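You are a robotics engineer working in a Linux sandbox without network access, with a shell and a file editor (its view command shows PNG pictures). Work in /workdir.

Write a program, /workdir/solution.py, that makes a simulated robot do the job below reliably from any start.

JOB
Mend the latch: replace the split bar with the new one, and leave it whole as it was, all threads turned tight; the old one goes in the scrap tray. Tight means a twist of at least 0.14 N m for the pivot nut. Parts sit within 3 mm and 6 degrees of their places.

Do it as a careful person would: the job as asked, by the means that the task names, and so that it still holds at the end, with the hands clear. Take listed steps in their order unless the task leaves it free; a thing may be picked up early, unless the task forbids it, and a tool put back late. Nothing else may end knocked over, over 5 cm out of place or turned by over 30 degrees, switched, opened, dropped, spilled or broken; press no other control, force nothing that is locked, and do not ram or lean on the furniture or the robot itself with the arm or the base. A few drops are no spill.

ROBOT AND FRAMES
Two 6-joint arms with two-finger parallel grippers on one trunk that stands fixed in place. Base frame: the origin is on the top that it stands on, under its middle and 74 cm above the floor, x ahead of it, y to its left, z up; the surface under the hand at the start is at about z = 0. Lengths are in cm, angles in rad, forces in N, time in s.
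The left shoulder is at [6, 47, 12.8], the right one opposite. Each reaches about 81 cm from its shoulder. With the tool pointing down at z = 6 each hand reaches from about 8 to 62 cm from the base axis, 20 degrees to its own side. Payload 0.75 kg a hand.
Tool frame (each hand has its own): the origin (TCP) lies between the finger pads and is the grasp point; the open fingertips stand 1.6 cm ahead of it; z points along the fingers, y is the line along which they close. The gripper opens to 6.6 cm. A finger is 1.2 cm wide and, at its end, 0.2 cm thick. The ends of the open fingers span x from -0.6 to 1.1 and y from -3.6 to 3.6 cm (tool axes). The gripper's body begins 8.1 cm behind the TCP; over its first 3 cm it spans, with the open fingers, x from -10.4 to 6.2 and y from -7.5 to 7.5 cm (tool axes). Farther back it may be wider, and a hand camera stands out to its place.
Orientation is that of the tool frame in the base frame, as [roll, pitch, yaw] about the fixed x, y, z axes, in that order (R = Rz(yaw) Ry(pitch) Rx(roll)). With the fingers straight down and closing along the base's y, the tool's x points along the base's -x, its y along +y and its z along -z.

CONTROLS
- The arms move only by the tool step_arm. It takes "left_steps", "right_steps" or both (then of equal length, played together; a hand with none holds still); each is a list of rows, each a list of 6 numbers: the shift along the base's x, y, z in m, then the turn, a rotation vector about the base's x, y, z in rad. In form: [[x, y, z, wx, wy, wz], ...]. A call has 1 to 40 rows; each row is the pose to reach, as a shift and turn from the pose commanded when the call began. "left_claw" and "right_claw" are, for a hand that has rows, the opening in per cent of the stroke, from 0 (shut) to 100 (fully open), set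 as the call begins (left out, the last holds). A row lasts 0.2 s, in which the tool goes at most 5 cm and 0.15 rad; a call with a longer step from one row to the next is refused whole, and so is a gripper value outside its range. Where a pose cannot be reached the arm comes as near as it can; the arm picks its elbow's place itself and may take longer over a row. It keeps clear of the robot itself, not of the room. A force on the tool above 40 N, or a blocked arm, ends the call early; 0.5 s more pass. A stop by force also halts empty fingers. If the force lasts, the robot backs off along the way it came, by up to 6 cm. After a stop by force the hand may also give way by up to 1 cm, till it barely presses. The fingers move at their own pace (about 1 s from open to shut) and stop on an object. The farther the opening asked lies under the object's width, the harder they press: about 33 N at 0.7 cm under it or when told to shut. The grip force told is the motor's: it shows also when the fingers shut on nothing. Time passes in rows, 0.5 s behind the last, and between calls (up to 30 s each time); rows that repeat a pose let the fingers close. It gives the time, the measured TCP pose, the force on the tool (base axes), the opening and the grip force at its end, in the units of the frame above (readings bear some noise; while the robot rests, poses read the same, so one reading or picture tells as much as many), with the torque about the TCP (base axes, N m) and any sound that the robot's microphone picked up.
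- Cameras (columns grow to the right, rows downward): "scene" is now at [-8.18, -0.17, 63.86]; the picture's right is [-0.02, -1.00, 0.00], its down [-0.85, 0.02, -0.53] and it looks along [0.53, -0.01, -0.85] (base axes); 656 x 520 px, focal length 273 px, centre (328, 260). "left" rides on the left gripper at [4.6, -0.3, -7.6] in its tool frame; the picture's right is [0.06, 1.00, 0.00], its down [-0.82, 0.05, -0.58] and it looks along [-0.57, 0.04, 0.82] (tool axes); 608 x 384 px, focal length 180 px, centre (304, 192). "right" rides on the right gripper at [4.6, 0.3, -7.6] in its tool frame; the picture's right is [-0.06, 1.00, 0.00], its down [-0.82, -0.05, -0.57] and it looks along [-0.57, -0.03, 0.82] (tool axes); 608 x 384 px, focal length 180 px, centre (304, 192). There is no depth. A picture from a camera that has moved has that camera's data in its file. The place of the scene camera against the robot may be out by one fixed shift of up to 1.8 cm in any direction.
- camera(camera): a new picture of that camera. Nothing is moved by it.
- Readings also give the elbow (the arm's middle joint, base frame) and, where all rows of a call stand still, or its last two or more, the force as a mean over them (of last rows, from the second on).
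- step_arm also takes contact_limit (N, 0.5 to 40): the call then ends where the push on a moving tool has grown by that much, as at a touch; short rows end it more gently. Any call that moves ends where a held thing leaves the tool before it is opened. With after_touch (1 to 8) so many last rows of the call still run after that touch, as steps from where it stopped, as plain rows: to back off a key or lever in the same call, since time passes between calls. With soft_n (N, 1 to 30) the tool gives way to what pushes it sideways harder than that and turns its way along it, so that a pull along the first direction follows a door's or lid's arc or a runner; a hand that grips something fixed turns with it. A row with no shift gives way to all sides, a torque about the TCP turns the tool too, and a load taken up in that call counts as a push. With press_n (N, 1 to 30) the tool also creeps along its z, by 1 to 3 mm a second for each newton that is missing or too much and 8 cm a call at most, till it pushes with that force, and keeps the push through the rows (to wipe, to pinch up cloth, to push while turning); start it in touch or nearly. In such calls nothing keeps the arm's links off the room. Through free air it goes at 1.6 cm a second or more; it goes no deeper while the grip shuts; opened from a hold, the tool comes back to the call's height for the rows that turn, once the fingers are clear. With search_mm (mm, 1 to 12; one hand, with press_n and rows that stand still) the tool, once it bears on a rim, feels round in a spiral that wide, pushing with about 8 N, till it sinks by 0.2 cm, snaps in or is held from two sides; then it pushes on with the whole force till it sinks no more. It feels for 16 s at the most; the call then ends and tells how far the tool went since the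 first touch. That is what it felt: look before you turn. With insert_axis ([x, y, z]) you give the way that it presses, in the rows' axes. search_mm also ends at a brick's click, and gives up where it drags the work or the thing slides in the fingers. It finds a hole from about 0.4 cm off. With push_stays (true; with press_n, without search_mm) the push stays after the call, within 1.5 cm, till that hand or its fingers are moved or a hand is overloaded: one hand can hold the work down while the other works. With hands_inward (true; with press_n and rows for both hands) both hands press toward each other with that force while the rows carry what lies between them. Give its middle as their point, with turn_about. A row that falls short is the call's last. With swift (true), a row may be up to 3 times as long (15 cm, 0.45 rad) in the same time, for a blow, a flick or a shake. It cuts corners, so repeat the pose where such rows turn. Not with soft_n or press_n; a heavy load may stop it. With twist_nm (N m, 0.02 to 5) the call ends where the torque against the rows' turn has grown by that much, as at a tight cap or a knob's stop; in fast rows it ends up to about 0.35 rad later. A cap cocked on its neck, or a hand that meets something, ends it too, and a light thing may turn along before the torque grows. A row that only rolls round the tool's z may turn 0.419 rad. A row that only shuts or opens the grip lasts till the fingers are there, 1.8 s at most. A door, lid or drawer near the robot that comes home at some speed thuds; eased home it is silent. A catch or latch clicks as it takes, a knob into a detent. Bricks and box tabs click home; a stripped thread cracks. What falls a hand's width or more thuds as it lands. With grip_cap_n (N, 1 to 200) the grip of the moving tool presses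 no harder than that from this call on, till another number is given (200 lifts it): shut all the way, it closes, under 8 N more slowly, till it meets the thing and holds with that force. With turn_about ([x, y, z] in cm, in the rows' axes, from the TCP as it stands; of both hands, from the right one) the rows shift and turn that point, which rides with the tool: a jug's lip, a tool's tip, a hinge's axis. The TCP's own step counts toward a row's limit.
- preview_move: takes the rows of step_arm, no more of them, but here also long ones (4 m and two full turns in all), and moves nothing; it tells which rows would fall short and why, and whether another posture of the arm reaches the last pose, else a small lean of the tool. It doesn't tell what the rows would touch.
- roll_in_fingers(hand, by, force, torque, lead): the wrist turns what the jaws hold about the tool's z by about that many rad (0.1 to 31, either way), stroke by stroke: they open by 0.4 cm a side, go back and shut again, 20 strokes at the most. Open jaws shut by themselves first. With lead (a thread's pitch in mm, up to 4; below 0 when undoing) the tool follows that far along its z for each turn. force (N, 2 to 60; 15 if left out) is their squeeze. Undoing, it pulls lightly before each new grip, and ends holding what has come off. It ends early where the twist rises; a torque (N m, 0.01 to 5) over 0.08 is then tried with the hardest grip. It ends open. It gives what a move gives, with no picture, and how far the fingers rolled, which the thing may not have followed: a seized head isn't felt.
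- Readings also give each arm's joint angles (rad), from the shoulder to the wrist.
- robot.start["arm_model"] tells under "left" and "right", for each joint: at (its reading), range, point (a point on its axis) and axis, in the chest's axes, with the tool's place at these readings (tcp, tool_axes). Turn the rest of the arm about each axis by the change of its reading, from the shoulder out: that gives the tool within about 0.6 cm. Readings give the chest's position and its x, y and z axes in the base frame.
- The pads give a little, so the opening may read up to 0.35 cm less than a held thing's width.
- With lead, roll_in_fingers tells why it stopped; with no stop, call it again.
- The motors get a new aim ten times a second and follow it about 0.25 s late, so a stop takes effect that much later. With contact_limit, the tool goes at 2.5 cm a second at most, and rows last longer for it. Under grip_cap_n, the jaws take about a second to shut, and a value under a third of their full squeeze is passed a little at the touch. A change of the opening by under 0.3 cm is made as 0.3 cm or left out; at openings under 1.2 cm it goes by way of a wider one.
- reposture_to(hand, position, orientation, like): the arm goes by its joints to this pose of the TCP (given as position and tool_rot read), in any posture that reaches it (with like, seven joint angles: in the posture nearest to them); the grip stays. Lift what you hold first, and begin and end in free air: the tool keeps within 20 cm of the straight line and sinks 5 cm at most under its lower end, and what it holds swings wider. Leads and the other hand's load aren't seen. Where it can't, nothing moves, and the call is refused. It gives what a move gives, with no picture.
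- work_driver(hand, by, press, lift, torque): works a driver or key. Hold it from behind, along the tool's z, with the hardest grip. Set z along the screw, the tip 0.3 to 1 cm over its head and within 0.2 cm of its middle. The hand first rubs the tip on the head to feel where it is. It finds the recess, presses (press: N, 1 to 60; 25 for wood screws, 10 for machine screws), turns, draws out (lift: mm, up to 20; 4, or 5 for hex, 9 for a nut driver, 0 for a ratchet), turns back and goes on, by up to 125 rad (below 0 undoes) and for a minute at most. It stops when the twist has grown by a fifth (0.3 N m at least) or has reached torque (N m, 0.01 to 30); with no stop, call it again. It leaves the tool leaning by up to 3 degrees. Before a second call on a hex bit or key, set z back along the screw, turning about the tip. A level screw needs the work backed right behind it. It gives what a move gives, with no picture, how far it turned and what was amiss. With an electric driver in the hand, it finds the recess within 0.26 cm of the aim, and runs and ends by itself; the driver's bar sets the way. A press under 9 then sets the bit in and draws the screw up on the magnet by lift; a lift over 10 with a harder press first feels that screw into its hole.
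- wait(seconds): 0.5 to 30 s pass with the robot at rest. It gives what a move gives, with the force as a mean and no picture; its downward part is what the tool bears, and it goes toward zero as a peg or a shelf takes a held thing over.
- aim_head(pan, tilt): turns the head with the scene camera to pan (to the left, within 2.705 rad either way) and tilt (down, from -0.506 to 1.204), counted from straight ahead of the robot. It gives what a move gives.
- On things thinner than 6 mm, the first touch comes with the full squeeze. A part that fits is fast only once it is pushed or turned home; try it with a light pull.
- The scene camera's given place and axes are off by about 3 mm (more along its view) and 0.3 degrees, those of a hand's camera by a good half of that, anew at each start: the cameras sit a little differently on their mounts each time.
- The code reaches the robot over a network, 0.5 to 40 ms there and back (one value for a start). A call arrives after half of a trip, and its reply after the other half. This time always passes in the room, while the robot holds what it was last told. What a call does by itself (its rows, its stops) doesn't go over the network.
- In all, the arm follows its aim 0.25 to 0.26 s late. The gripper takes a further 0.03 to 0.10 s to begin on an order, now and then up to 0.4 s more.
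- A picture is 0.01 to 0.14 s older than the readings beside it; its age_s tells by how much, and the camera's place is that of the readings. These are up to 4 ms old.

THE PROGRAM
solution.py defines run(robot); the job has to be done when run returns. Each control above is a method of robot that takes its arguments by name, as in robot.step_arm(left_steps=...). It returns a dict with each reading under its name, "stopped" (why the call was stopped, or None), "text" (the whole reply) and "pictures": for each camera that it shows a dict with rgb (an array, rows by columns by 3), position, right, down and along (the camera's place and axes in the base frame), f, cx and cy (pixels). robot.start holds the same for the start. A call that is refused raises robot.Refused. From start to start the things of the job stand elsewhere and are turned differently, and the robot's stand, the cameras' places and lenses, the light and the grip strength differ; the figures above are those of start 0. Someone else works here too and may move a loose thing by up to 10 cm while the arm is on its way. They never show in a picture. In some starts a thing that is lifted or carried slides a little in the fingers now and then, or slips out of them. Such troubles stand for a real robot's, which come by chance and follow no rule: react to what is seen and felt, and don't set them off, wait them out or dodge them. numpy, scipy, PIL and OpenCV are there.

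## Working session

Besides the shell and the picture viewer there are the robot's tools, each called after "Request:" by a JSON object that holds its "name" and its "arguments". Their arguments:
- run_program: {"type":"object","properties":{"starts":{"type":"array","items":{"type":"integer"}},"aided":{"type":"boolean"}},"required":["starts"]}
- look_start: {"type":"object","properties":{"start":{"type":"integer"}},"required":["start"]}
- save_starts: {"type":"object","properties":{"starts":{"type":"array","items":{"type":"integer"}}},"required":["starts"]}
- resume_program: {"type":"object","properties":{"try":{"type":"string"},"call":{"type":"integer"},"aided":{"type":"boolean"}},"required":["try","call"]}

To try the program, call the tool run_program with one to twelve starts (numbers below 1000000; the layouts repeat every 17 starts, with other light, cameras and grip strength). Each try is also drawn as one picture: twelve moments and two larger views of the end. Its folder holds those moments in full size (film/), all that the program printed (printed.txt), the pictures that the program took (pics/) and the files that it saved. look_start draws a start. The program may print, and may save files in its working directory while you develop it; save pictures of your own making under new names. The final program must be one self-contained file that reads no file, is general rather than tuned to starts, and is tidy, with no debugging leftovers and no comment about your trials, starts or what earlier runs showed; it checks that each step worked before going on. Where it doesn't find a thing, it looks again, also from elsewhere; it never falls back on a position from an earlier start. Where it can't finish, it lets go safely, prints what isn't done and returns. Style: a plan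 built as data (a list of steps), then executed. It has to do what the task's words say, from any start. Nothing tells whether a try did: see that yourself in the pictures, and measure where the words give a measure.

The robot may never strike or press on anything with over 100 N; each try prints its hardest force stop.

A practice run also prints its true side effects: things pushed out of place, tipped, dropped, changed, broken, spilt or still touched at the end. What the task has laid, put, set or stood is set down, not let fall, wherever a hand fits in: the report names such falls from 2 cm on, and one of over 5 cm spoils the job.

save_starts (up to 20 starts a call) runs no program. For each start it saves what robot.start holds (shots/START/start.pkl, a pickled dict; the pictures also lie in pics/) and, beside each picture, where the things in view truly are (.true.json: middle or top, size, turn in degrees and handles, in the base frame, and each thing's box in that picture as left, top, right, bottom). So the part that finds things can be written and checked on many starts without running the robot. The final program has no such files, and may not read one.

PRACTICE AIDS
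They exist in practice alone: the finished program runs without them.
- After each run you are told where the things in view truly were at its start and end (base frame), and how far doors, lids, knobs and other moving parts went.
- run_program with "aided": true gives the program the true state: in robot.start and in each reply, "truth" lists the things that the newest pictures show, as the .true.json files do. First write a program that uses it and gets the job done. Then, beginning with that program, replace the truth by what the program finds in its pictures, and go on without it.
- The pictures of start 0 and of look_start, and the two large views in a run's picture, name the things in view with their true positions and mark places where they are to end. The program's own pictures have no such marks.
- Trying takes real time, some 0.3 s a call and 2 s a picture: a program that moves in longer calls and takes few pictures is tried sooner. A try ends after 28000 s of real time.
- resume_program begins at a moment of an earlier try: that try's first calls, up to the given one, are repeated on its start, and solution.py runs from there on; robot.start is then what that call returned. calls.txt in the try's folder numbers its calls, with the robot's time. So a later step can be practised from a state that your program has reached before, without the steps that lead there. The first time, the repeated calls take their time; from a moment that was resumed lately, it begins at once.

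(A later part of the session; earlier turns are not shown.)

Request:
{"name": "run_program", "arguments": {"starts": [20,32,37,40,41,42,43,44,45,46,47,50], "aided": true}}

```text
start 20: the program ran to its end; ended at 615 s after 330 calls; force stops 0; side effects: none; picture: runs/030_start20/film.png
truly, at the start (base frame, cm): new bar middle [16.0, -16.4, 2.0], turned 48.0 degrees; latch staple middle [38.3, -18.0, 3.6], turned -90.0 degrees; latch keeper middle [34.9, -26.6, 3.6], turned -90.0 degrees; pivot nut middle [37.7, -2.0, 4.9], turned -90.0 degrees; split bar middle [37.7, -14.0, 4.2], turned -90.0 degrees; latch scrap top [36.7, -42.0, 0.4], turned -90.0 degrees; drum clamp plate middle [24.4, 54.8, 2.2], turned -90.0 degrees; setting plate middle [24.4, 60.0, 2.1], turned -90.0 degrees; shoe spring middle [26.3, 32.9, 1.4], turned -90.0 degrees; shoe spring middle [22.5, 32.9, 1.4], turned -90.0 degrees; front shoe middle [24.4, 27.1, 2.5], turned -90.0 degrees; scrap tray middle [36.7, -42.0, 1.5], turned -90.0 degrees
truly, at the end (base frame, cm): new bar middle [37.7, -13.9, 4.2], turned -90.0 degrees; latch staple middle [38.3, -18.0, 3.6], turned -90.0 degrees; latch keeper middle [34.9, -26.6, 3.6], turned -90.0 degrees; pivot nut middle [37.7, -2.0, 4.9], turned -30.0 degrees; split bar middle [36.8, -41.7, 2.4], turned 0.0 degrees; latch scrap top [36.7, -42.0, 0.4], turned -90.0 degrees; front shoe middle [24.4, 27.1, 2.5], turned -90.0 degrees; shoe spring middle [22.5, 32.9, 1.4], turned -90.0 degrees; shoe spring middle [26.3, 32.9, 1.4], turned -90.0 degrees; drum clamp plate middle [24.4, 54.8, 2.2], turned -90.0 degrees; scrap tray middle [36.7, -42.0, 1.5], turned -90.0 degrees; setting plate middle [24.4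, 60.0, 2.1], turned -90.0 degrees
#132 !! new bar went [ 16.  -16.4   2. ] -> [ 17.  -12.1   2. ] tilt 0
#132 Mishap: the new bar has moved
#135 !! new bar went [ 17.  -12.1   2. ] -> [17.6 -9.2  2. ] tilt 0
ALL DONE ['', 'heard: snap']

start 32: the program ran to its end; ended at 704 s after 390 calls; force stops 0; side effects: none; picture: runs/030_start32/film.png
truly, at the start (base frame, cm): new bar middle [18.9, 12.7, 2.0], turned -54.0 degrees; latch staple middle [38.3, 2.0, 3.6], turned -90.0 degrees; latch keeper middle [34.9, -6.6, 3.6], turned -90.0 degrees; pivot nut middle [37.7, 18.0, 4.9], turned -90.0 degrees; split bar middle [37.7, 6.0, 4.2], turned -90.0 degrees; latch scrap top [36.7, -22.0, 0.4], turned -90.0 degrees; scrap tray middle [36.7, -22.0, 1.5], turned -90.0 degrees; latch leaflet middle [57.0, 14.6, 13.3], turned -89.0 degrees; front shoe middle [24.4, 47.1, 2.5], turned -90.0 degrees; shoe spring middle [26.3, 52.9, 1.4], turned -90.0 degrees; shoe spring middle [22.5, 52.9, 1.4], turned -90.0 degrees
truly, at the end (base frame, cm): new bar middle [37.7, 6.0, 4.2], turned -90.0 degrees; latch staple middle [38.3, 2.0, 3.6], turned -90.0 degrees; latch keeper middle [34.9, -6.6, 3.6], turned -90.0 degrees; pivot nut middle [37.7, 18.0, 4.9], turned 141.0 degrees; split bar middle [36.7, -22.0, 2.4], turned -1.0 degrees; latch scrap top [36.7, -22.0, 0.4], turned -90.0 degrees; front shoe middle [24.4, 47.1, 2.5], turned -90.0 degrees; shoe spring middle [26.3, 52.9, 1.4], turned -90.0 degrees; shoe spring middle [22.5, 52.9, 1.4], turned -90.0 degrees; scrap tray middle [36.7, -22.0, 1.5], turned -90.0 degrees; latch leaflet middle [57.0, 14.6, 13.3], turned -89.0 degrees
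#127 !! old bar went [15.   2.8  2. ] -> [17.8 -2.   2. ] tilt 0
#127 Mishap: the old bar has moved
#130 !! old bar went [17.8 -2.   2. ] -> [18.6 -3.5  2. ] tilt 0
#148 Mishap: the old bar does not lie in the tray
#168 Mishap: the old bar is not where it was
#180 Mishap: the old bar is not in sight
#182 Mishap: the old bar is not in sight
#183 Mishap: the old bar is not in sight
ALL DONE ['heard: snap', '']

start 37: the program ran to its end; ended at 620 s after 340 calls; force stops 0; side effects: none; picture: runs/030_start37/film.png
truly, at the start (base frame, cm): new bar middle [16.0, -16.4, 2.0], turned 48.0 degrees; latch staple middle [38.3, -18.0, 3.6], turned -90.0 degrees; latch keeper middle [35.0, -26.6, 3.6], turned -90.0 degrees; pivot nut middle [37.7, -2.0, 4.9], turned -90.0 degrees; split bar middle [37.7, -14.0, 4.2], turned -90.0 degrees; latch scrap top [36.7, -42.0, 0.4], turned -90.0 degrees; drum clamp plate middle [24.4, 54.8, 2.2], turned -90.0 degrees; setting plate middle [24.4, 60.0, 2.1], turned -90.0 degrees; shoe spring middle [26.3, 32.9, 1.4], turned -90.0 degrees; shoe spring middle [22.5, 32.9, 1.4], turned -90.0 degrees; front shoe middle [24.4, 27.1, 2.5], turned -90.0 degrees; scrap tray middle [36.7, -42.0, 1.5], turned -90.0 degrees
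truly, at the end (base frame, cm): new bar middle [37.7, -14.0, 4.2], turned -90.0 degrees; latch staple middle [38.3, -18.0, 3.6], turned -90.0 degrees; latch keeper middle [35.0, -26.6, 3.6], turned -90.0 degrees; pivot nut middle [37.7, -2.0, 4.9], turned -30.0 degrees; split bar middle [36.7, -41.8, 2.4], turned 0.0 degrees; latch scrap top [36.7, -42.0, 0.4], turned -90.0 degrees; front shoe middle [24.4, 27.1, 2.5], turned -90.0 degrees; shoe spring middle [22.5, 32.9, 1.4], turned -90.0 degrees; shoe spring middle [26.3, 32.9, 1.4], turned -90.0 degrees; scrap tray middle [36.7, -42.0, 1.5], turned -90.0 degrees; drum clamp plate middle [24.4, 54.8, 2.2], turned -90.0 degrees; setting plate middle [24.4, 60.0, 2.1], turned -90.0 degrees
ALL DONE ['', 'heard: snap']

start 40: the program ran to its end; ended at 682 s after 366 calls; force stops 0; side effects: none; picture: runs/030_start40/film.png
truly, at the start (base frame, cm): new bar middle [12.6, -20.9, 2.0], turned -32.0 degrees; latch staple middle [38.3, -18.0, 3.6], turned -90.0 degrees; latch keeper middle [35.0, -26.6, 3.6], turned -90.0 degrees; pivot nut middle [37.7, -2.0, 4.9], turned -90.0 degrees; split bar middle [37.7, -14.0, 4.2], turned -90.0 degrees; latch scrap top [36.7, -42.0, 0.4], turned -90.0 degrees; scrap tray middle [36.7, -42.0, 1.5], turned -90.0 degrees; drum clamp plate middle [24.4, 54.8, 2.2], turned -90.0 degrees; setting plate middle [24.4, 60.0, 2.1], turned -90.0 degrees; shoe spring middle [26.3, 32.9, 1.4], turned -90.0 degrees; shoe spring middle [22.5, 32.9, 1.4], turned -90.0 degrees; front shoe middle [24.4, 27.1, 2.5], turned -90.0 degrees
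truly, at the end (base frame, cm): new bar middle [37.7, -13.9, 4.2], turned -90.0 degrees; latch staple middle [38.3, -18.0, 3.6], turned -90.0 degrees; latch keeper middle [35.0, -26.6, 3.6], turned -90.0 degrees; pivot nut middle [37.7, -2.0, 4.9], turned -37.0 degrees; split bar middle [36.9, -41.4, 2.4], turned 0.0 degrees; latch scrap top [36.7, -41.9, 0.4], turned -90.0 degrees; front shoe middle [24.4, 27.1, 2.5], turned -90.0 degrees; shoe spring middle [22.5, 32.9, 1.4], turned -90.0 degrees; shoe spring middle [26.3, 32.9, 1.4], turned -90.0 degrees; scrap tray middle [36.7, -41.9, 1.5], turned -90.0 degrees; drum clamp plate middle [24.4, 54.8, 2.2], turned -90.0 degrees; setting plate middle [24.4, 60.0, 2.1], turned -90.0 degrees
#142 !! new bar went [ 12.6 -20.9   2. ] -> [ 12.7 -12.9   2. ] tilt 0
#142 Mishap: the new bar is not where it was
ALL DONE ['', 'heard: snap']

start 41: the program ran to its end; ended at 619 s after 337 calls; force stops 0; side effects: none; picture: runs/030_start41/film.png
truly, at the start (base frame, cm): new bar middle [21.7, 11.1, 2.0], turned 92.0 degrees; latch staple middle [38.3, 2.0, 3.6], turned -90.0 degrees; latch keeper middle [35.0, -6.6, 3.6], turned -90.0 degrees; pivot nut middle [37.7, 18.0, 4.9], turned -90.0 degrees; split bar middle [37.7, 6.0, 4.2], turned -90.0 degrees; latch scrap top [36.7, -22.0, 0.4], turned -90.0 degrees; scrap tray middle [36.7, -22.0, 1.5], turned -90.0 degrees; latch leaflet middle [59.0, 11.1, 13.3], turned -89.0 degrees; front shoe middle [24.4, 47.1, 2.5], turned -90.0 degrees; shoe spring middle [26.3, 52.9, 1.4], turned -90.0 degrees; shoe spring middle [22.5, 52.9, 1.4], turned -90.0 degrees
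truly, at the end (base frame, cm): new bar middle [37.7, 6.0, 4.2], turned -90.0 degrees; latch staple middle [38.3, 2.0, 3.6], turned -90.0 degrees; latch keeper middle [35.0, -6.6, 3.6], turned -90.0 degrees; pivot nut middle [37.7, 18.0, 4.9], turned 147.0 degrees; split bar middle [37.1, -22.0, 2.4], turned -179.0 degrees; latch scrap top [36.7, -22.0, 0.4], turned -90.0 degrees; front shoe middle [24.4, 47.1, 2.5], turned -90.0 degrees; shoe spring middle [22.5, 52.9, 1.4], turned -90.0 degrees; shoe spring middle [26.3, 52.9, 1.4], turned -90.0 degrees; scrap tray middle [36.7, -22.0, 1.5], turned -90.0 degrees
#128 !! old bar went [13.2  0.6  2. ] -> [10.7  9.8  2. ] tilt 0
#128 Mishap: the old bar has moved
ALL DONE ['heard: snap', '']

start 42: the program ran to its end; ended at 632 s after 347 calls; force stops 0; side effects: none; picture: runs/030_start42/film.png
truly, at the start (base frame, cm): new bar middle [19.8, -2.2, 2.0], turned -67.0 degrees; latch staple middle [38.3, -13.0, 3.6], turned -90.0 degrees; latch keeper middle [35.0, -21.6, 3.6], turned -90.0 degrees; pivot nut middle [37.7, 3.0, 4.9], turned -90.0 degrees; split bar middle [37.7, -9.0, 4.2], turned -90.0 degrees; latch scrap top [36.7, -37.0, 0.4], turned -90.0 degrees; latch leaflet middle [58.9, -1.4, 13.3], turned -91.0 degrees; scrap tray middle [36.7, -37.0, 1.5], turned -90.0 degrees; front shoe middle [24.4, 32.1, 2.5], turned -90.0 degrees; shoe spring middle [26.3, 37.9, 1.4], turned -90.0 degrees; shoe spring middle [22.5, 37.9, 1.4], turned -90.0 degrees
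truly, at the end (base frame, cm): new bar middle [37.7, -8.9, 4.2], turned -90.0 degrees; latch staple middle [38.3, -13.0, 3.6], turned -90.0 degrees; latch keeper middle [35.0, -21.6, 3.6], turned -90.0 degrees; pivot nut middle [37.7, 3.0, 4.9], turned 148.0 degrees; split bar middle [36.8, -37.3, 2.4], turned 179.0 degrees; latch scrap top [36.7, -37.0, 0.4], turned -90.0 degrees; front shoe middle [24.4, 32.1, 2.5], turned -90.0 degrees; shoe spring middle [22.5, 37.9, 1.4], turned -90.0 degrees; shoe spring middle [26.3, 37.9, 1.4], turned -90.0 degrees; scrap tray middle [36.7, -37.0, 1.5], turned -90.0 degrees; drum clamp plate middle [24.4, 59.8, 2.2], turned -90.0 degrees; setting plate middle [24.4, 65.0, 2.1], turned -90.0 degrees
ALL DONE ['', 'heard: snap']

start 43: the program ran to its end; ended at 612 s after 340 calls; force stops 0; side effects: none; picture: runs/030_start43/film.png
truly, at the start (base frame, cm): new bar middle [22.4, -12.0, 2.0], turned -2.0 degrees; latch staple middle [38.3, 2.0, 3.6], turned -90.0 degrees; latch keeper middle [34.9, -6.6, 3.6], turned -90.0 degrees; pivot nut middle [37.7, 18.0, 4.9], turned -90.0 degrees; split bar middle [37.7, 6.0, 4.2], turned -90.0 degrees; latch scrap top [36.7, -22.0, 0.4], turned -90.0 degrees; scrap tray middle [36.7, -22.0, 1.5], turned -90.0 degrees; latch leaflet middle [59.1, 13.0, 13.3], turned -92.0 degrees; front shoe middle [24.4, 47.1, 2.5], turned -90.0 degrees
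truly, at the end (base frame, cm): new bar middle [37.7, 6.0, 4.2], turned -90.0 degrees; latch staple middle [38.3, 2.0, 3.6], turned -90.0 degrees; latch keeper middle [34.9, -6.6, 3.6], turned -90.0 degrees; pivot nut middle [37.7, 18.0, 4.9], turned 140.0 degrees; split bar middle [37.1, -22.1, 2.4], turned -179.0 degrees; latch scrap top [36.7, -22.0, 0.4], turned -90.0 degrees; front shoe middle [24.4, 47.1, 2.5], turned -90.0 degrees; shoe spring middle [22.5, 52.9, 1.4], turned -90.0 degrees; scrap tray middle [36.7, -22.0, 1.5], turned -90.0 degrees; latch leaflet middle [59.1, 13.0, 13.3], turned -92.0 degrees
ALL DONE ['heard: snap', '']

start 44: the program ran to its end; ended at 740 s after 388 calls; force stops 0; side effects: none; picture: runs/030_start44/film.png
truly, at the start (base frame, cm): new bar middle [16.6, -9.9, 2.0], turned -56.0 degrees; latch staple middle [38.3, -13.0, 3.6], turned -90.0 degrees; latch keeper middle [34.9, -21.6, 3.6], turned -90.0 degrees; pivot nut middle [37.7, 3.0, 4.9], turned -90.0 degrees; split bar middle [37.7, -9.0, 4.2], turned -90.0 degrees; latch scrap top [36.7, -37.0, 0.4], turned -90.0 degrees; scrap tray middle [36.7, -37.0, 1.5], turned -90.0 degrees; latch leaflet middle [61.8, -8.7, 13.3], turned -91.0 degrees; front shoe middle [24.4, 32.1, 2.5], turned -90.0 degrees; shoe spring middle [26.3, 37.9, 1.4], turned -90.0 degrees; shoe spring middle [22.5, 37.9, 1.4], turned -90.0 degrees
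truly, at the end (base frame, cm): new bar middle [37.7, -9.0, 4.2], turned -90.0 degrees; latch staple middle [38.3, -13.0, 3.6], turned -90.0 degrees; latch keeper middle [34.9, -21.6, 3.6], turned -90.0 degrees; pivot nut middle [37.7, 3.0, 4.9], turned 127.0 degrees; split bar middle [37.0, -36.8, 2.4], turned 180.0 degrees; latch scrap top [36.7, -37.0, 0.4], turned -90.0 degrees; front shoe middle [24.4, 32.1, 2.5], turned -90.0 degrees; shoe spring middle [22.5, 37.9, 1.4], turned -90.0 degrees; shoe spring middle [26.3, 37.9, 1.4], turned -90.0 degrees; scrap tray middle [36.7, -37.0, 1.5], turned -90.0 degrees; drum clamp plate middle [24.4, 59.8, 2.2], turned -90.0 degrees; setting plate middle [24.4, 65.0, 2.1], turned -90.0 degrees
#151 Mishap: the old bar slipped out of the right hand
ALL DONE ['', 'heard: snap']

start 45: the program ran to its end; ended at 605 s after 334 calls; force stops 0; side effects: none; picture: runs/030_start45/film.png
truly, at the start (base frame, cm): new bar middle [34.3, 25.3, 2.0], turned 1.0 degrees; latch staple middle [38.3, 2.0, 3.6], turned -90.0 degrees; latch keeper middle [35.0, -6.6, 3.6], turned -90.0 degrees; pivot nut middle [37.7, 18.0, 4.9], turned -90.0 degrees; split bar middle [37.7, 6.0, 4.2], turned -90.0 degrees; latch scrap top [35.2, -15.7, 0.4], turned 93.0 degrees; scrap tray middle [35.2, -15.7, 1.5], turned 93.0 degrees; front shoe middle [24.4, 47.1, 2.5], turned -90.0 degrees; latch leaflet middle [62.5, 7.0, 13.3], turned -87.0 degrees; shoe spring middle [26.3, 52.9, 1.4], turned -90.0 degrees
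truly, at the end (base frame, cm): new bar middle [37.8, 6.1, 4.2], turned -90.0 degrees; latch staple middle [38.3, 2.0, 3.6], turned -90.0 degrees; latch keeper middle [35.0, -6.6, 3.6], turned -90.0 degrees; pivot nut middle [37.7, 18.0, 4.9], turned 154.0 degrees; split bar middle [35.3, -15.8, 2.4], turned -177.0 degrees; latch scrap top [35.2, -15.7, 0.4], turned 93.0 degrees; front shoe middle [24.4, 47.1, 2.5], turned -90.0 degrees; shoe spring middle [22.5, 52.9, 1.4], turned -90.0 degrees; scrap tray middle [35.2, -15.7, 1.5], turned 93.0 degrees
ALL DONE ['heard: snap', '']

start 46: the program ran to its end; ended at 662 s after 361 calls; force stops 0; side effects: none; picture: runs/030_start46/film.png
truly, at the start (base frame, cm): new bar middle [15.4, 3.5, 2.0], turned -57.0 degrees; latch staple middle [38.3, -8.0, 3.6], turned -90.0 degrees; latch keeper middle [34.9, -16.6, 3.6], turned -90.0 degrees; pivot nut middle [37.7, 8.0, 4.9], turned -90.0 degrees; split bar middle [37.7, -4.0, 4.2], turned -90.0 degrees; latch scrap top [36.7, -32.0, 0.4], turned -90.0 degrees; latch leaflet middle [56.9, 0.9, 13.3], turned -88.0 degrees; scrap tray middle [36.7, -32.0, 1.5], turned -90.0 degrees; front shoe middle [24.4, 37.1, 2.5], turned -90.0 degrees; shoe spring middle [26.3, 42.9, 1.4], turned -90.0 degrees
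truly, at the end (base frame, cm): new bar middle [37.7, -4.1, 4.2], turned -90.0 degrees; latch staple middle [38.3, -8.0, 3.6], turned -90.0 degrees; latch keeper middle [34.9, -16.6, 3.6], turned -90.0 degrees; pivot nut middle [37.7, 8.0, 4.9], turned 133.0 degrees; split bar middle [36.3, -32.5, 2.4], turned 179.0 degrees; latch scrap top [36.7, -32.0, 0.4], turned -90.0 degrees; front shoe middle [24.4, 37.1, 2.5], turned -90.0 degrees; shoe spring middle [26.3, 42.9, 1.4], turned -90.0 degrees; shoe spring middle [22.5, 42.9, 1.4], turned -90.0 degrees; scrap tray middle [36.7, -32.0, 1.5], turned -90.0 degrees; drum clamp plate middle [24.4, 64.8, 2.2], turned -90.0 degrees; setting plate middle [24.4, 70.0, 2.1], turned -90.0 degrees
#150 !! new bar went [15.4  3.5  2. ] -> [14.6 -2.5  2. ] tilt 0
#150 Mishap: the new bar has moved
#153 !! new bar went [14.6 -2.5  2. ] -> [13.9 -6.3  2. ] tilt 0
#153 Mishap: the new bar has moved
ALL DONE ['', 'heard: snap']

start 47: the program ran to its end; ended at 581 s after 325 calls; force stops 0; side effects: none; picture: runs/030_start47/film.png
truly, at the start (base frame, cm): new bar middle [18.4, 14.3, 2.0], turned 51.0 degrees; latch staple middle [38.3, 2.0, 3.6], turned -90.0 degrees; latch keeper middle [35.0, -6.6, 3.6], turned -90.0 degrees; pivot nut middle [37.7, 18.0, 4.9], turned -90.0 degrees; split bar middle [37.7, 6.0, 4.2], turned -90.0 degrees; latch scrap top [36.7, -22.0, 0.4], turned -90.0 degrees; scrap tray middle [36.7, -22.0, 1.5], turned -90.0 degrees; latch leaflet middle [58.6, 8.2, 13.3], turned -82.0 degrees; front shoe middle [24.4, 47.1, 2.5], turned -90.0 degrees
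truly, at the end (base frame, cm): new bar middle [37.7, 6.0, 4.2], turned -90.0 degrees; latch staple middle [38.3, 2.0, 3.6], turned -90.0 degrees; latch keeper middle [35.0, -6.6, 3.6], turned -90.0 degrees; pivot nut middle [37.7, 18.0, 4.9], turned 143.0 degrees; split bar middle [36.8, -22.2, 2.4], turned 180.0 degrees; latch scrap top [36.7, -22.0, 0.4], turned -90.0 degrees; front shoe middle [24.4, 47.1, 2.5], turned -90.0 degrees; shoe spring middle [26.3, 52.9, 1.4], turned -90.0 degrees; shoe spring middle [22.5, 52.9, 1.4], turned -90.0 degrees; scrap tray middle [36.7, -22.0, 1.5], turned -90.0 degrees
#145 !! new bar went [18.4 14.3  2. ] -> [20.5 19.   2. ] tilt 0
#145 Mishap: the new bar has moved
#148 !! new bar went [20.5 19.   2. ] -> [21.5 21.2  2. ] tilt 0
#148 Mishap: the new bar has moved
ALL DONE ['heard: snap', '']

start 50: the program ran to its end; ended at 600 s after 320 calls; force stops 0; side effects: none; picture: runs/030_start50/film.png
truly, at the start (base frame, cm): new bar middle [17.4, -6.2, 2.0], turned 128.0 degrees; latch staple middle [38.3, -18.0, 3.6], turned -90.0 degrees; latch keeper middle [34.9, -26.6, 3.6], turned -90.0 degrees; pivot nut middle [37.7, -2.0, 4.9], turned -90.0 degrees; split bar middle [37.7, -14.0, 4.2], turned -90.0 degrees; latch scrap top [36.7, -42.0, 0.4], turned -90.0 degrees; drum clamp plate middle [24.4, 54.8, 2.2], turned -90.0 degrees; shoe spring middle [26.3, 32.9, 1.4], turned -90.0 degrees; shoe spring middle [22.5, 32.9, 1.4], turned -90.0 degrees; front shoe middle [24.4, 27.1, 2.5], turned -90.0 degrees; scrap tray middle [36.7, -42.0, 1.5], turned -90.0 degrees; latch leaflet middle [59.8, -11.0, 13.3], turned -98.0 degrees
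truly, at the end (base frame, cm): new bar middle [37.7, -13.9, 4.2], turned -90.0 degrees; latch staple middle [38.3, -18.0, 3.6], turned -90.0 degrees; latch keeper middle [34.9, -26.6, 3.6], turned -90.0 degrees; pivot nut middle [37.7, -2.0, 4.9], turned -27.0 degrees; split bar middle [37.1, -41.4, 2.4], turned 1.0 degrees; latch scrap top [36.7, -42.1, 0.4], turned -90.0 degrees; front shoe middle [24.4, 27.1, 2.5], turned -90.0 degrees; shoe spring middle [22.5, 32.9, 1.4], turned -90.0 degrees; shoe spring middle [26.3, 32.9, 1.4], turned -90.0 degrees; scrap tray middle [36.7, -42.1, 1.5], turned -90.0 degrees; drum clamp plate middle [24.4, 54.8, 2.2], turned -90.0 degrees; setting plate middle [24.4, 60.0, 2.1], turned -90.0 degrees
ALL DONE ['', 'heard: snap']
```

```bash
cd /workdir && ls && wc -l src/*.py && cat src/a_head.py src/b_models.py src/c_vision.py
```

```text
dev
pics
runs
shots
solution.py
src
start0
v
   76 src/a_head.py
  104 src/b_models.py
  272 src/c_vision.py
  231 src/d_arms.py
  270 src/e_bench.py
  136 src/f_routes.py
  254 src/g_skills.py
  217 src/h_plan.py
 1560 total
"""Mend the door latch: swap the split bar for the new one.

Lengths are in cm and angles in rad. A pose is a 4x4 matrix in the base frame.
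The arms' readings are too coarse for the fits, so solid models of the parts
are laid over the pictures: the latch board tells where a hand truly is, and a
part's outline tells how it lies on the bench or in the fingers.
"""
import cv2
import numpy as np
from scipy.spatial import ConvexHull
from scipy.spatial.transform import Rotation

DEG = np.pi / 180
UP = np.array([0.0, 0.0, 1.0])


# ---------------------------------------------------------------- poses

def pose(position=(0, 0, 0), rotation=None):
    result = np.eye(4)
    result[:3, 3] = position
    if rotation is not None:
        result[:3, :3] = rotation
    return result


def rotation(vector):
    return Rotation.from_rotvec(vector).as_matrix()


def rotvec(matrix):
    return Rotation.from_matrix(matrix[:3, :3]).as_rotvec()


def flat(x, y, z=0.0, yaw=0.0):
    """An upright pose."""
    return pose((x, y, z), rotation(UP * yaw))


def inverse(frame):
    return pose(-frame[:3, :3].T @ frame[:3, 3], frame[:3, :3].T)


def apply(frame, points):
    return np.asarray(points, float) @ frame[:3, :3].T + frame[:3, 3]


def shifted(frame, shift):
    return pose(shift) @ frame


def raised(frame, height):
    """The pose lifted to at least this height."""
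    return shifted(frame, UP * max(0, height - frame[2, 3]))


def turned(frame, vector, about):
    """The pose turned by a rotation vector about a point."""
    return pose(about, rotation(vector)) @ pose(-np.asarray(about, float)) @ frame


def heading(frame):
    return np.arctan2(frame[1, 0], frame[0, 0])


def tilt(frame):
    return np.arccos(np.clip(frame[2, 2], -1, 1))


def wrap(angle):
    return (angle + np.pi) % (2 * np.pi) - np.pi


def norm(vector):
    return float(np.linalg.norm(vector))


# ---------------------------------------------------------------- models

# Colours of level faces against the bench: log brightness, log red/green, log green/blue.
COLOURS = {
    "plank": (0.55, -0.06, -0.05),
    "walnut": (-0.2, 0.08, -0.05),
    "beech": (0.2, 0.12, 0.2),
    "dowel": (-0.15, 0.16, 0.25),
    "grey": (0.1, -0.11, -0.15),
    "steel": (0.3, -0.07, -0.08),
    "red": (-0.3, 0.62, -0.1),
    "finger": (-1.0, -0.09, -0.15),
}
SIDE_SHADE = np.array([-0.9, 0.04, 0.08])
CHANNEL_WEIGHT = np.array([1.0, 4.0, 4.0])


class Solid:
    """A convex piece of a thing, with points spread along its edges."""

    def __init__(self, corners, colour, spacing=0.25, traced=True):
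        self.corners = np.asarray(corners, float)
        self.colour = np.array(COLOURS[colour])
        hull = ConvexHull(self.corners)
        self.planes, face = np.unique(hull.equations.round(5), axis=0, return_inverse=True)
        self.centre = self.corners.mean(0)
        self.radius = np.linalg.norm(self.corners - self.centre, axis=1).max()
        rows = []
        for i, j in np.ndindex(hull.neighbors.shape if traced else (0, 0)):
            one, other = face[i], face[hull.neighbors[i, j]]
            if one < other:
                a, b = self.corners[np.delete(hull.simplices[i], j)]
                count = max(1, round(norm(b - a) / spacing))
                rows += [[*(a + (b - a) * (k + 0.5) / count), *((b - a) / count),
                          *self.planes[one, :3], *self.planes[other, :3]] for k in range(count)]
        self.edges = np.array(rows).reshape(-1, 4, 3)


def box(xs, ys, zs, colour, **options):
    return Solid([(x, y, z) for x in xs for y in ys for z in zs], colour, **options)


def lathe(x, y, profile, colour, sides=20, **options):
    """An upright round piece; the profile lists (height, radius)."""
    angles = np.arange(sides) * 2 * np.pi / sides
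    return Solid([(x + r * np.cos(a), y + r * np.sin(a), z) for z, r in profile for a in angles],
                 colour, **options)


class Model:
    """The solids of a thing, and dark seams on it as pairs of end points."""

    def __init__(self, solids, seams=()):
        self.solids = solids
        self.corners = np.vstack([solid.corners for solid in solids])
        rows = []
        for a, b in np.array(seams, float):
            count = round(norm(b - a) / 0.35)
            rows += [[a + (b - a) * (k + 0.5) / count, (b - a) / count] for k in range(count)]
        self.seams = np.array(rows).reshape(-1, 2, 3)


def bar_model(colour):
    return Model([box((-1.4, 1.4), (-25.5, 1.5), (0, 1.48), colour, spacing=0.35),
                  lathe(0, -10.4, [(1.48, 0.65), (2.2, 0.65)], colour, 12),
                  lathe(0, -10.4, [(2.2, 0.65), (3.3, 1.2), (4.0, 0.9)], colour)])


def tray_model():
    rim = [(x * 3.6 + 1.4 * np.cos(a), y * 13.6 + 1.4 * np.sin(a))
           for turn, (x, y) in enumerate(((1, 1), (-1, 1), (-1, -1), (1, -1)))
           for a in (turn + np.array([0, 0.5, 1])) * np.pi / 2]
    walls = [Solid([(x * scale, y * scale, z) for x, y in (rim[k - 1], rim[k]) for z in (0, 3)
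                    for scale in (1, 0.99)], "red", spacing=0.6) for k in range(len(rim))]
    return Model(walls + [Solid([(x, y, z) for x, y in rim for z in (0, 0.4)], "red", traced=False)])


# The board's origin is under the stud and the bars' in their holes; the latch points along -y.
MODELS = {
    "board": Model(
        [box((-7.47, 7.47), (-27, 5.5), (0, 2.2), "plank", spacing=0.35),
         box((-5.85, -1.42), (-25.8, -23.45), (2.2, 4.87), "walnut"),
         box((-5.85, 0.4), (-25.8, -23.45), (3.88, 4.87), "walnut"),
         lathe(-2.48, -16, [(2.2, 0.36), (3.35, 0.36)], "dowel", 12),
         lathe(3.72, -16, [(2.2, 0.36), (3.35, 0.36)], "dowel", 12),
         lathe(0, 0, [(2.2, 0.4), (4.7, 0.4)], "steel", 12, traced=False)],
        [((-7.3, y, 2.2), (7.3, y, 2.2)) for y in (-3.66, -12.86, -22.13)]),
    "tray": tray_model(),
    "old bar": bar_model("grey"),
    "new bar": bar_model("beech"),
    "staple": Model([box((-4.17, 4.17), (-1.18, 1.18), (1.7, 2.7), "walnut"),
                     box((-4.17, -2.0), (-1.18, 1.18), (0, 2.7), "walnut"),
                     box((2.1, 4.17), (-1.18, 1.18), (0, 2.7), "walnut")]),
    "nut": Model([lathe(0, 0, [(0, 1.88), (0.35, 1.88), (2.1, 1.62), (2.5, 1.34)], "walnut", 32)]),
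}

FINGER_OUTLINE = [(0.7, 0, 1.8), (-0.7, 0, 1.8), (0.7, 0.3, 1.8), (-0.7, 0.3, 1.8),
                  (-3.1, 0.6, -5.2), (-3.1, 3.0, -5.2), (2.1, 2.5, -3.6), (1.5, 0.5, -3.6)]
KNUCKLE_OUTLINE = [(x, y, z) for y in (0.6, 3.4) for x, z in
                   ((2.2, -3.4), (2.7, -4.5), (2.4, -5.8), (1.4, -7.5), (-2.6, -7.5), (-2.6, -5))]
FINGERS = {side: Model([Solid(np.array(outline) * (1, side, 1), "finger", traced=False)
                        for outline in (FINGER_OUTLINE, KNUCKLE_OUTLINE)]) for side in (-1, 1)}


# ---------------------------------------------------------------- vision

class Picture:
    """A picture and its camera, whose axes are right, down and along."""

    def __init__(self, data, camera=None):
        self.rgb = data["rgb"].astype(np.float32) + 6
        self.size = np.array(self.rgb.shape[1::-1])
        self.f = data["f"]
        self.middle = np.array([data["cx"], data["cy"]]) - 0.5
        axes = np.column_stack([data["right"], data["down"], data["along"]])
        self.camera = camera if camera is not None else pose(
            data["position"], Rotation.from_matrix(axes).as_matrix())
        self.smooth = cv2.GaussianBlur(self.rgb, (0, 0), 0.8)
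        self.cache = {}

    def project(self, points):
        local = (points - self.camera[:3, 3]) @ self.camera[:3, :3]
        depth = np.maximum(local[..., 2:], 0.5)
        return self.middle + self.f * local[..., :2] / depth, depth[..., 0]

    def rays(self, pixels):
        local = np.column_stack([(pixels - self.middle) / self.f, np.ones(len(pixels))])
        return local @ self.camera[:3, :3].T

    def inside(self, pixels, margin=4):
        return np.all((pixels > margin) & (pixels < self.size - 1 - margin), axis=-1)

    def slopes(self, blur):
        """Colour gradients and a dark-line response, about one for a unit step."""
        if blur not in self.cache:
            colours = cv2.GaussianBlur(tones(self.smooth), (0, 0), blur)
            gain = 2.5 * np.hypot(blur, 1.2)
            slopes = [cv2.Sobel(colours, cv2.CV_32F, *order, ksize=3) * (gain / 8)
                      for order in ((1, 0), (0, 1))]
            line = cv2.Laplacian(colours[..., 0], cv2.CV_32F) * (gain ** 3 / 6)
            self.cache[blur] = np.dstack(slopes + [line])
        return self.cache[blur]


def tones(rgb):
    red, green, blue = np.moveaxis(np.log(rgb), -1, 0)
    return np.stack([(red + green + blue) / 3, red - green, green - blue], -1)


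def sample(image, pixels):
    grid = pixels.astype(np.float32)
    return cv2.remap(image, grid[..., 0], grid[..., 1], cv2.INTER_LINEAR,
                     borderMode=cv2.BORDER_REPLICATE)


def cast(picture, pixels, things):
    """Depth and expected colour at these pixels; things are (model, pose) pairs."""
    rays = picture.rays(pixels)
    depths = np.full(len(rays), np.inf)
    colours = np.zeros((len(rays), 3))
    for model, place in things:
        origin = apply(inverse(place), picture.camera[:3, 3])
        local = rays @ place[:3, :3]
        units = local / np.linalg.norm(local, axis=1, keepdims=True)
        for solid in model.solids:
            offset = solid.centre - origin
            near = np.flatnonzero(offset @ offset - (units @ offset) ** 2 < solid.radius ** 2)
            if not len(near):
                continue
            rate = local[near] @ solid.planes[:, :3].T
            rate[np.abs(rate) < 1e-9] = 1e-9
            reach = -(solid.planes[:, :3] @ origin + solid.planes[:, 3]) / rate
            entries = np.where(rate < 0, reach, -np.inf)
            entry, leave = entries.max(1), np.where(rate > 0, reach, np.inf).min(1)
            hit = (entry < leave) & (entry > 0) & (entry < depths[near])
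            upward = solid.planes[entries.argmax(1)[hit], :3] @ place[2, :3]
            depths[near[hit]] = entry[hit]
            colours[near[hit]] = solid.colour + np.outer(1 - np.maximum(upward, 0), SIDE_SHADE)
    return depths, colours


class Outline:
    """The visible edge points of a thing, each with the colour step expected across it."""

    def __init__(self, picture, model, place, others):
        eye = apply(inverse(place), picture.camera[:3, 3])
        edges = np.concatenate([solid.edges for solid in model.solids])
        facing = np.einsum("nkj,nj->nk", edges[:, 2:], eye - edges[:, 0]) > 0
        sharp = np.einsum("nj,nj->n", edges[:, 2], edges[:, 3]) < 0.5
        keep = (facing[:, 0] != facing[:, 1]) | (facing.all(1) & sharp)
        local = np.concatenate([edges[keep, :2], model.seams])
        seam = np.arange(len(local)) >= keep.sum()
        points = apply(place, local[:, 0])
        pixels, depth = picture.project(points)
        along = picture.project(apply(place, local.sum(1)))[0] - pixels
        length = np.linalg.norm(along, axis=1) + 1e-9
        normal = along[:, ::-1] * (1, -1) / length[:, None]
        offsets = np.array([-5.0, -1.5, 1.5, 5.0])
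        probes = pixels + offsets[:, None, None] * normal
        own, colours = cast(picture, probes.reshape(-1, 2), [(model, place)])
        rest, backdrop = cast(picture, probes.reshape(-1, 2), others)
        colours = np.where((own < rest)[:, None], colours, backdrop).reshape(4, -1, 3)
        slack = 0.15 + np.abs(offsets)[:, None] * 3 * depth / picture.f
        hidden = (np.any(rest.reshape(4, -1) < depth - slack, axis=0)
                  | (cast(picture, pixels, [(model, place)])[0] < depth - 0.1))
        step, wide_step = (colours[[2, 3]] - colours[[1, 0]]) * CHANNEL_WEIGHT
        contrast = np.linalg.norm(step, axis=1)
        distinct = (contrast > 0.25) & (np.einsum("nk,nk->n", step, step + wide_step) > 0.4 * contrast)
        keep = picture.inside(pixels) & (depth > 1) & ~hidden & np.where(seam, contrast < 0.6, distinct)
        self.local, self.points, self.normal = local[keep, 0], points[keep], normal[keep]
        self.seam = seam[keep]
        self.weight = np.minimum(length[keep] / 5, 1)
        self.direction = step[keep] * CHANNEL_WEIGHT / np.maximum(contrast[keep, None], 0.25)
        self.direction[self.seam] = (1, 0, 0)
        self.contrast = np.where(seam, 0.3, np.clip(0.5 * contrast, 0.2, 0.35))[keep]

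    def scores(self, picture, points, blur):
        """How well the picture bears out each of many placings of the points."""
        pixels = picture.project(points)[0]
        index = np.clip(np.rint(pixels), 0, picture.size - 1).astype(int)
        wanted = np.column_stack([self.direction * self.normal[:, :1],
                                  self.direction * self.normal[:, 1:], np.zeros(len(self.seam))])
        wanted[self.seam] = (0, 0, 0, 0, 0, 0, 1)
        found = np.einsum("hnk,nk->hn", picture.slopes(blur)[index[..., 1], index[..., 0]],
                          (wanted / self.contrast[:, None]).astype(np.float32))
        found = np.tanh(np.maximum(found, -0.3)) * picture.inside(pixels, 0)
        return found @ self.weight / self.weight.sum()

    def measure(self, picture, pixels, reach):
        """The distance from each pixel to its edge along the normal, and that edge's strength."""
        offsets = np.arange(-reach - 2.5, reach + 2.6, 0.5)
        tangent = self.normal[:, ::-1] * (1, -1)
        line = pixels[:, None] + offsets[:, None] * self.normal[:, None]
        profile = sum(sample(picture.smooth, line + k * tangent[:, None]) for k in (-1.5, 0, 1.5))
        red, green, blue = np.moveaxis(profile / profile.mean(1, keepdims=True), -1, 0)
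        profile = np.einsum("knm,nk->nm", np.array([(red + green + blue) / 3, red - green,
                                                    green - blue]), self.direction)
        response = np.where(self.seam[:, None],
                            (profile[:, :-8] + profile[:, 8:] - 2 * profile[:, 4:-4]),
                            (profile[:, 6:-2] - profile[:, 2:-6]) * 1.7) / self.contrast[:, None]
        before, middle, after = response[:, :-2], response[:, 1:-1], response[:, 2:]
        offsets = offsets[5:-5]
        merit = np.tanh(middle / 1.5) * np.exp(-0.5 * (offsets / reach) ** 2)
        merit[(middle < before) | (middle < after)] = 0
        rows, best = np.arange(len(pixels)), merit.argmax(1)
        before, middle, after = before[rows, best], middle[rows, best], after[rows, best]
        nudge = 0.25 * (after - before) / np.maximum(2 * middle - before - after, 1e-6)
        strength = np.where(merit[rows, best] > 0, np.clip((middle - 0.25) / 0.5, 0, 1), 0)
        return offsets[best] + np.clip(nudge, -0.5, 0.5), strength


class Fit:
    """A thing's pose in a picture. Support is the share of its outline that was found."""

    def __init__(self, place, support=0.0, extent=0.0):
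        self.pose, self.support, self.extent = place, support, extent


def share(slope, borne, weight):
    """The share of an outline that is borne out, with extra weight on its weakest direction."""
    overall = borne.sum() / weight.sum()
    units = slope / (np.linalg.norm(slope, axis=1, keepdims=True) + 1e-9)
    found = (units.T * borne) @ units + 2 * overall * np.eye(2)
    wanted = (units.T * weight) @ units + 2 * np.eye(2)
    return 0.7 * overall + 0.3 * np.linalg.eigvals(np.linalg.solve(wanted, found)).real.min()


def fit(picture, model, guess, pivot, spread, others=(), carried=()):
    """Lay a model over a picture.

    The guess may be off by `spread`: shifts along and turns about the axes of
    the pose `pivot`. `others` stay where they are; `carried` move with the model.
    """
    spread = np.asarray(spread, float)

    def motion(change):
        return pivot @ pose(change[:3], rotation(change[3:])) @ inverse(pivot)

    def trace(change):
        move = motion(change)
        return Outline(picture, model, move @ guess,
                       list(others) + [(thing, move @ place) for thing, place in carried])

    def placings(outline, changes):
        points = apply(inverse(pivot) @ guess, outline.local)
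        moved = points @ rotation(changes[:, 3:]).transpose(0, 2, 1) + changes[:, None, :3]
        return apply(pivot, moved)

    def refine(change, reaches):
        for reach in reaches:
            outline = trace(change)
            if outline.weight.sum() < 4:
                return Fit(guess), -1.0
            nudged = change + np.vstack([np.zeros(6), np.eye(6) * 1e-4])
            pixels = picture.project(placings(outline, nudged))[0]
            slope = np.einsum("knj,nj->nk", pixels[1:] - pixels[0], outline.normal) / 1e-4
            distance, strength = outline.measure(picture, pixels[0], reach)
            step = np.zeros(6)
            for scale in (reach, reach / 2, reach / 3, reach / 4):
                miss = distance - slope @ step
                weight = outline.weight * strength / (1 + (miss / scale) ** 2) ** 2 / 1.5
                certainty = slope.T @ (slope * weight[:, None]) + np.diag(spread ** -2)
                step = np.linalg.solve(certainty, slope.T @ (weight * distance) - change / spread ** 2)
            change = change + step
        borne = outline.weight * strength * np.exp(-(miss / 1.5) ** 4)
        result = Fit(motion(change) @ guess, share(slope[:, :2], borne, outline.weight), borne.sum())
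        result.change = change; result.debug = (outline, pixels[0], distance, strength, miss)
        return result, result.support - 0.004 * np.sum((change / spread) ** 2)

    starts = [np.zeros(6)]
    outline = trace(starts[0])
    if outline.weight.sum() >= 4:
        random = np.random.default_rng(0)
        changes = random.normal(size=(1500, 6)) * spread
        for blur, width in ((5, 0.4), (3.5, 0.2), (2, 0.1), (1, 0)):
            scores = (outline.scores(picture, placings(outline, changes), blur)
                      - 0.004 * np.sum((changes / spread) ** 2, axis=1))
            best = changes[np.argsort(-scores)[:25]]
            changes = np.vstack([best, np.repeat(best, 30, axis=0)
                                 + random.normal(size=(750, 6)) * spread * width])
        starts.append(best[0])
    return max((refine(start, (6, 4, 3, 2.5)) for start in starts), key=lambda pair: pair[1])[0]


CELL = 0.45
BENCH = np.stack(np.meshgrid(np.arange(-4, 62, CELL), np.arange(-62, 48, CELL), indexing="ij"), -1)


def candidates(picture, model, resting, others, carried, count):
    """The best matches of a thing's drawing with the bench seen from above, as (x, y, yaw).

    `resting` is the thing's pose when it lies centred on the origin.
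    """
    def plane(points):
        return picture.project(np.dstack([points, np.full(points.shape[:2], 2.0)]))

    def total(image, kernel):
        return cv2.filter2D(image, -1, kernel, borderType=cv2.BORDER_CONSTANT)

    pixels, depth = plane(BENCH)
    seen = picture.inside(pixels) & (depth > 1)
    if seen.sum() < 500:
        return
    colours = tones(sample(picture.smooth, pixels))
    colours -= cast(picture, pixels.reshape(-1, 2), others)[1].reshape(colours.shape)
    colours = (colours - np.median(colours[seen], axis=0)) * seen[..., None] * CHANNEL_WEIGHT
    layers = np.moveaxis(colours, -1, 0).astype(np.float32)
    energy = np.sum(layers ** 2, axis=0)

    half = np.abs(apply(resting, model.corners)).max(0)[:2]
    reach = int(norm(half + 2) / CELL)
    offsets = np.moveaxis(np.mgrid[-reach:reach + 1, -reach:reach + 1], 0, -1) * CELL
    middle = np.average(BENCH[seen], axis=0, weights=depth[seen] ** -2)
    middle = middle if norm(middle - (28, 0)) > 25 else np.array([28.0, 0.0])
    yaws = np.linspace(0, 2 * np.pi, 4 * int(np.clip(1.3 * half.max(), 3, 15)), endpoint=False)
    scores = []
    for yaw in yaws:
        window = (np.abs(offsets @ flat(0, 0, 0, yaw)[:2, :2]) < half + 2).all(-1)
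        place = flat(*middle, 0, yaw) @ resting
        things = [(model, place)] + [(thing, place @ seat) for thing, seat in carried]
        drawing = np.zeros(window.shape + (3,))
        drawing[window] = cast(picture, plane(middle + offsets)[0][window], things)[1]
        drawing = cv2.GaussianBlur(drawing * CHANNEL_WEIGHT, (0, 0), 1)
        drawing = (drawing - drawing[window].mean(0)) * window[..., None]
        mean = window / window.sum()
        spread = total(energy, mean) - sum(total(layer, mean) ** 2 for layer in layers)
        match = sum(total(layer, drawing[..., k] / window.sum()) for k, layer in enumerate(layers))
        scores.append(2 * match / (spread + np.sum(drawing ** 2) / window.sum()))
    best, choice = np.max(scores, axis=0), np.argmax(scores, axis=0)
    for _ in range(count):
        cell = np.unravel_index(best.argmax(), best.shape)
        if best[cell] < 0.1:
            return
        yield (*BENCH[cell], yaws[choice[cell]])
        best[np.linalg.norm(BENCH - BENCH[cell], axis=-1) < max(half.max() / 2, 2.5)] = 0
```

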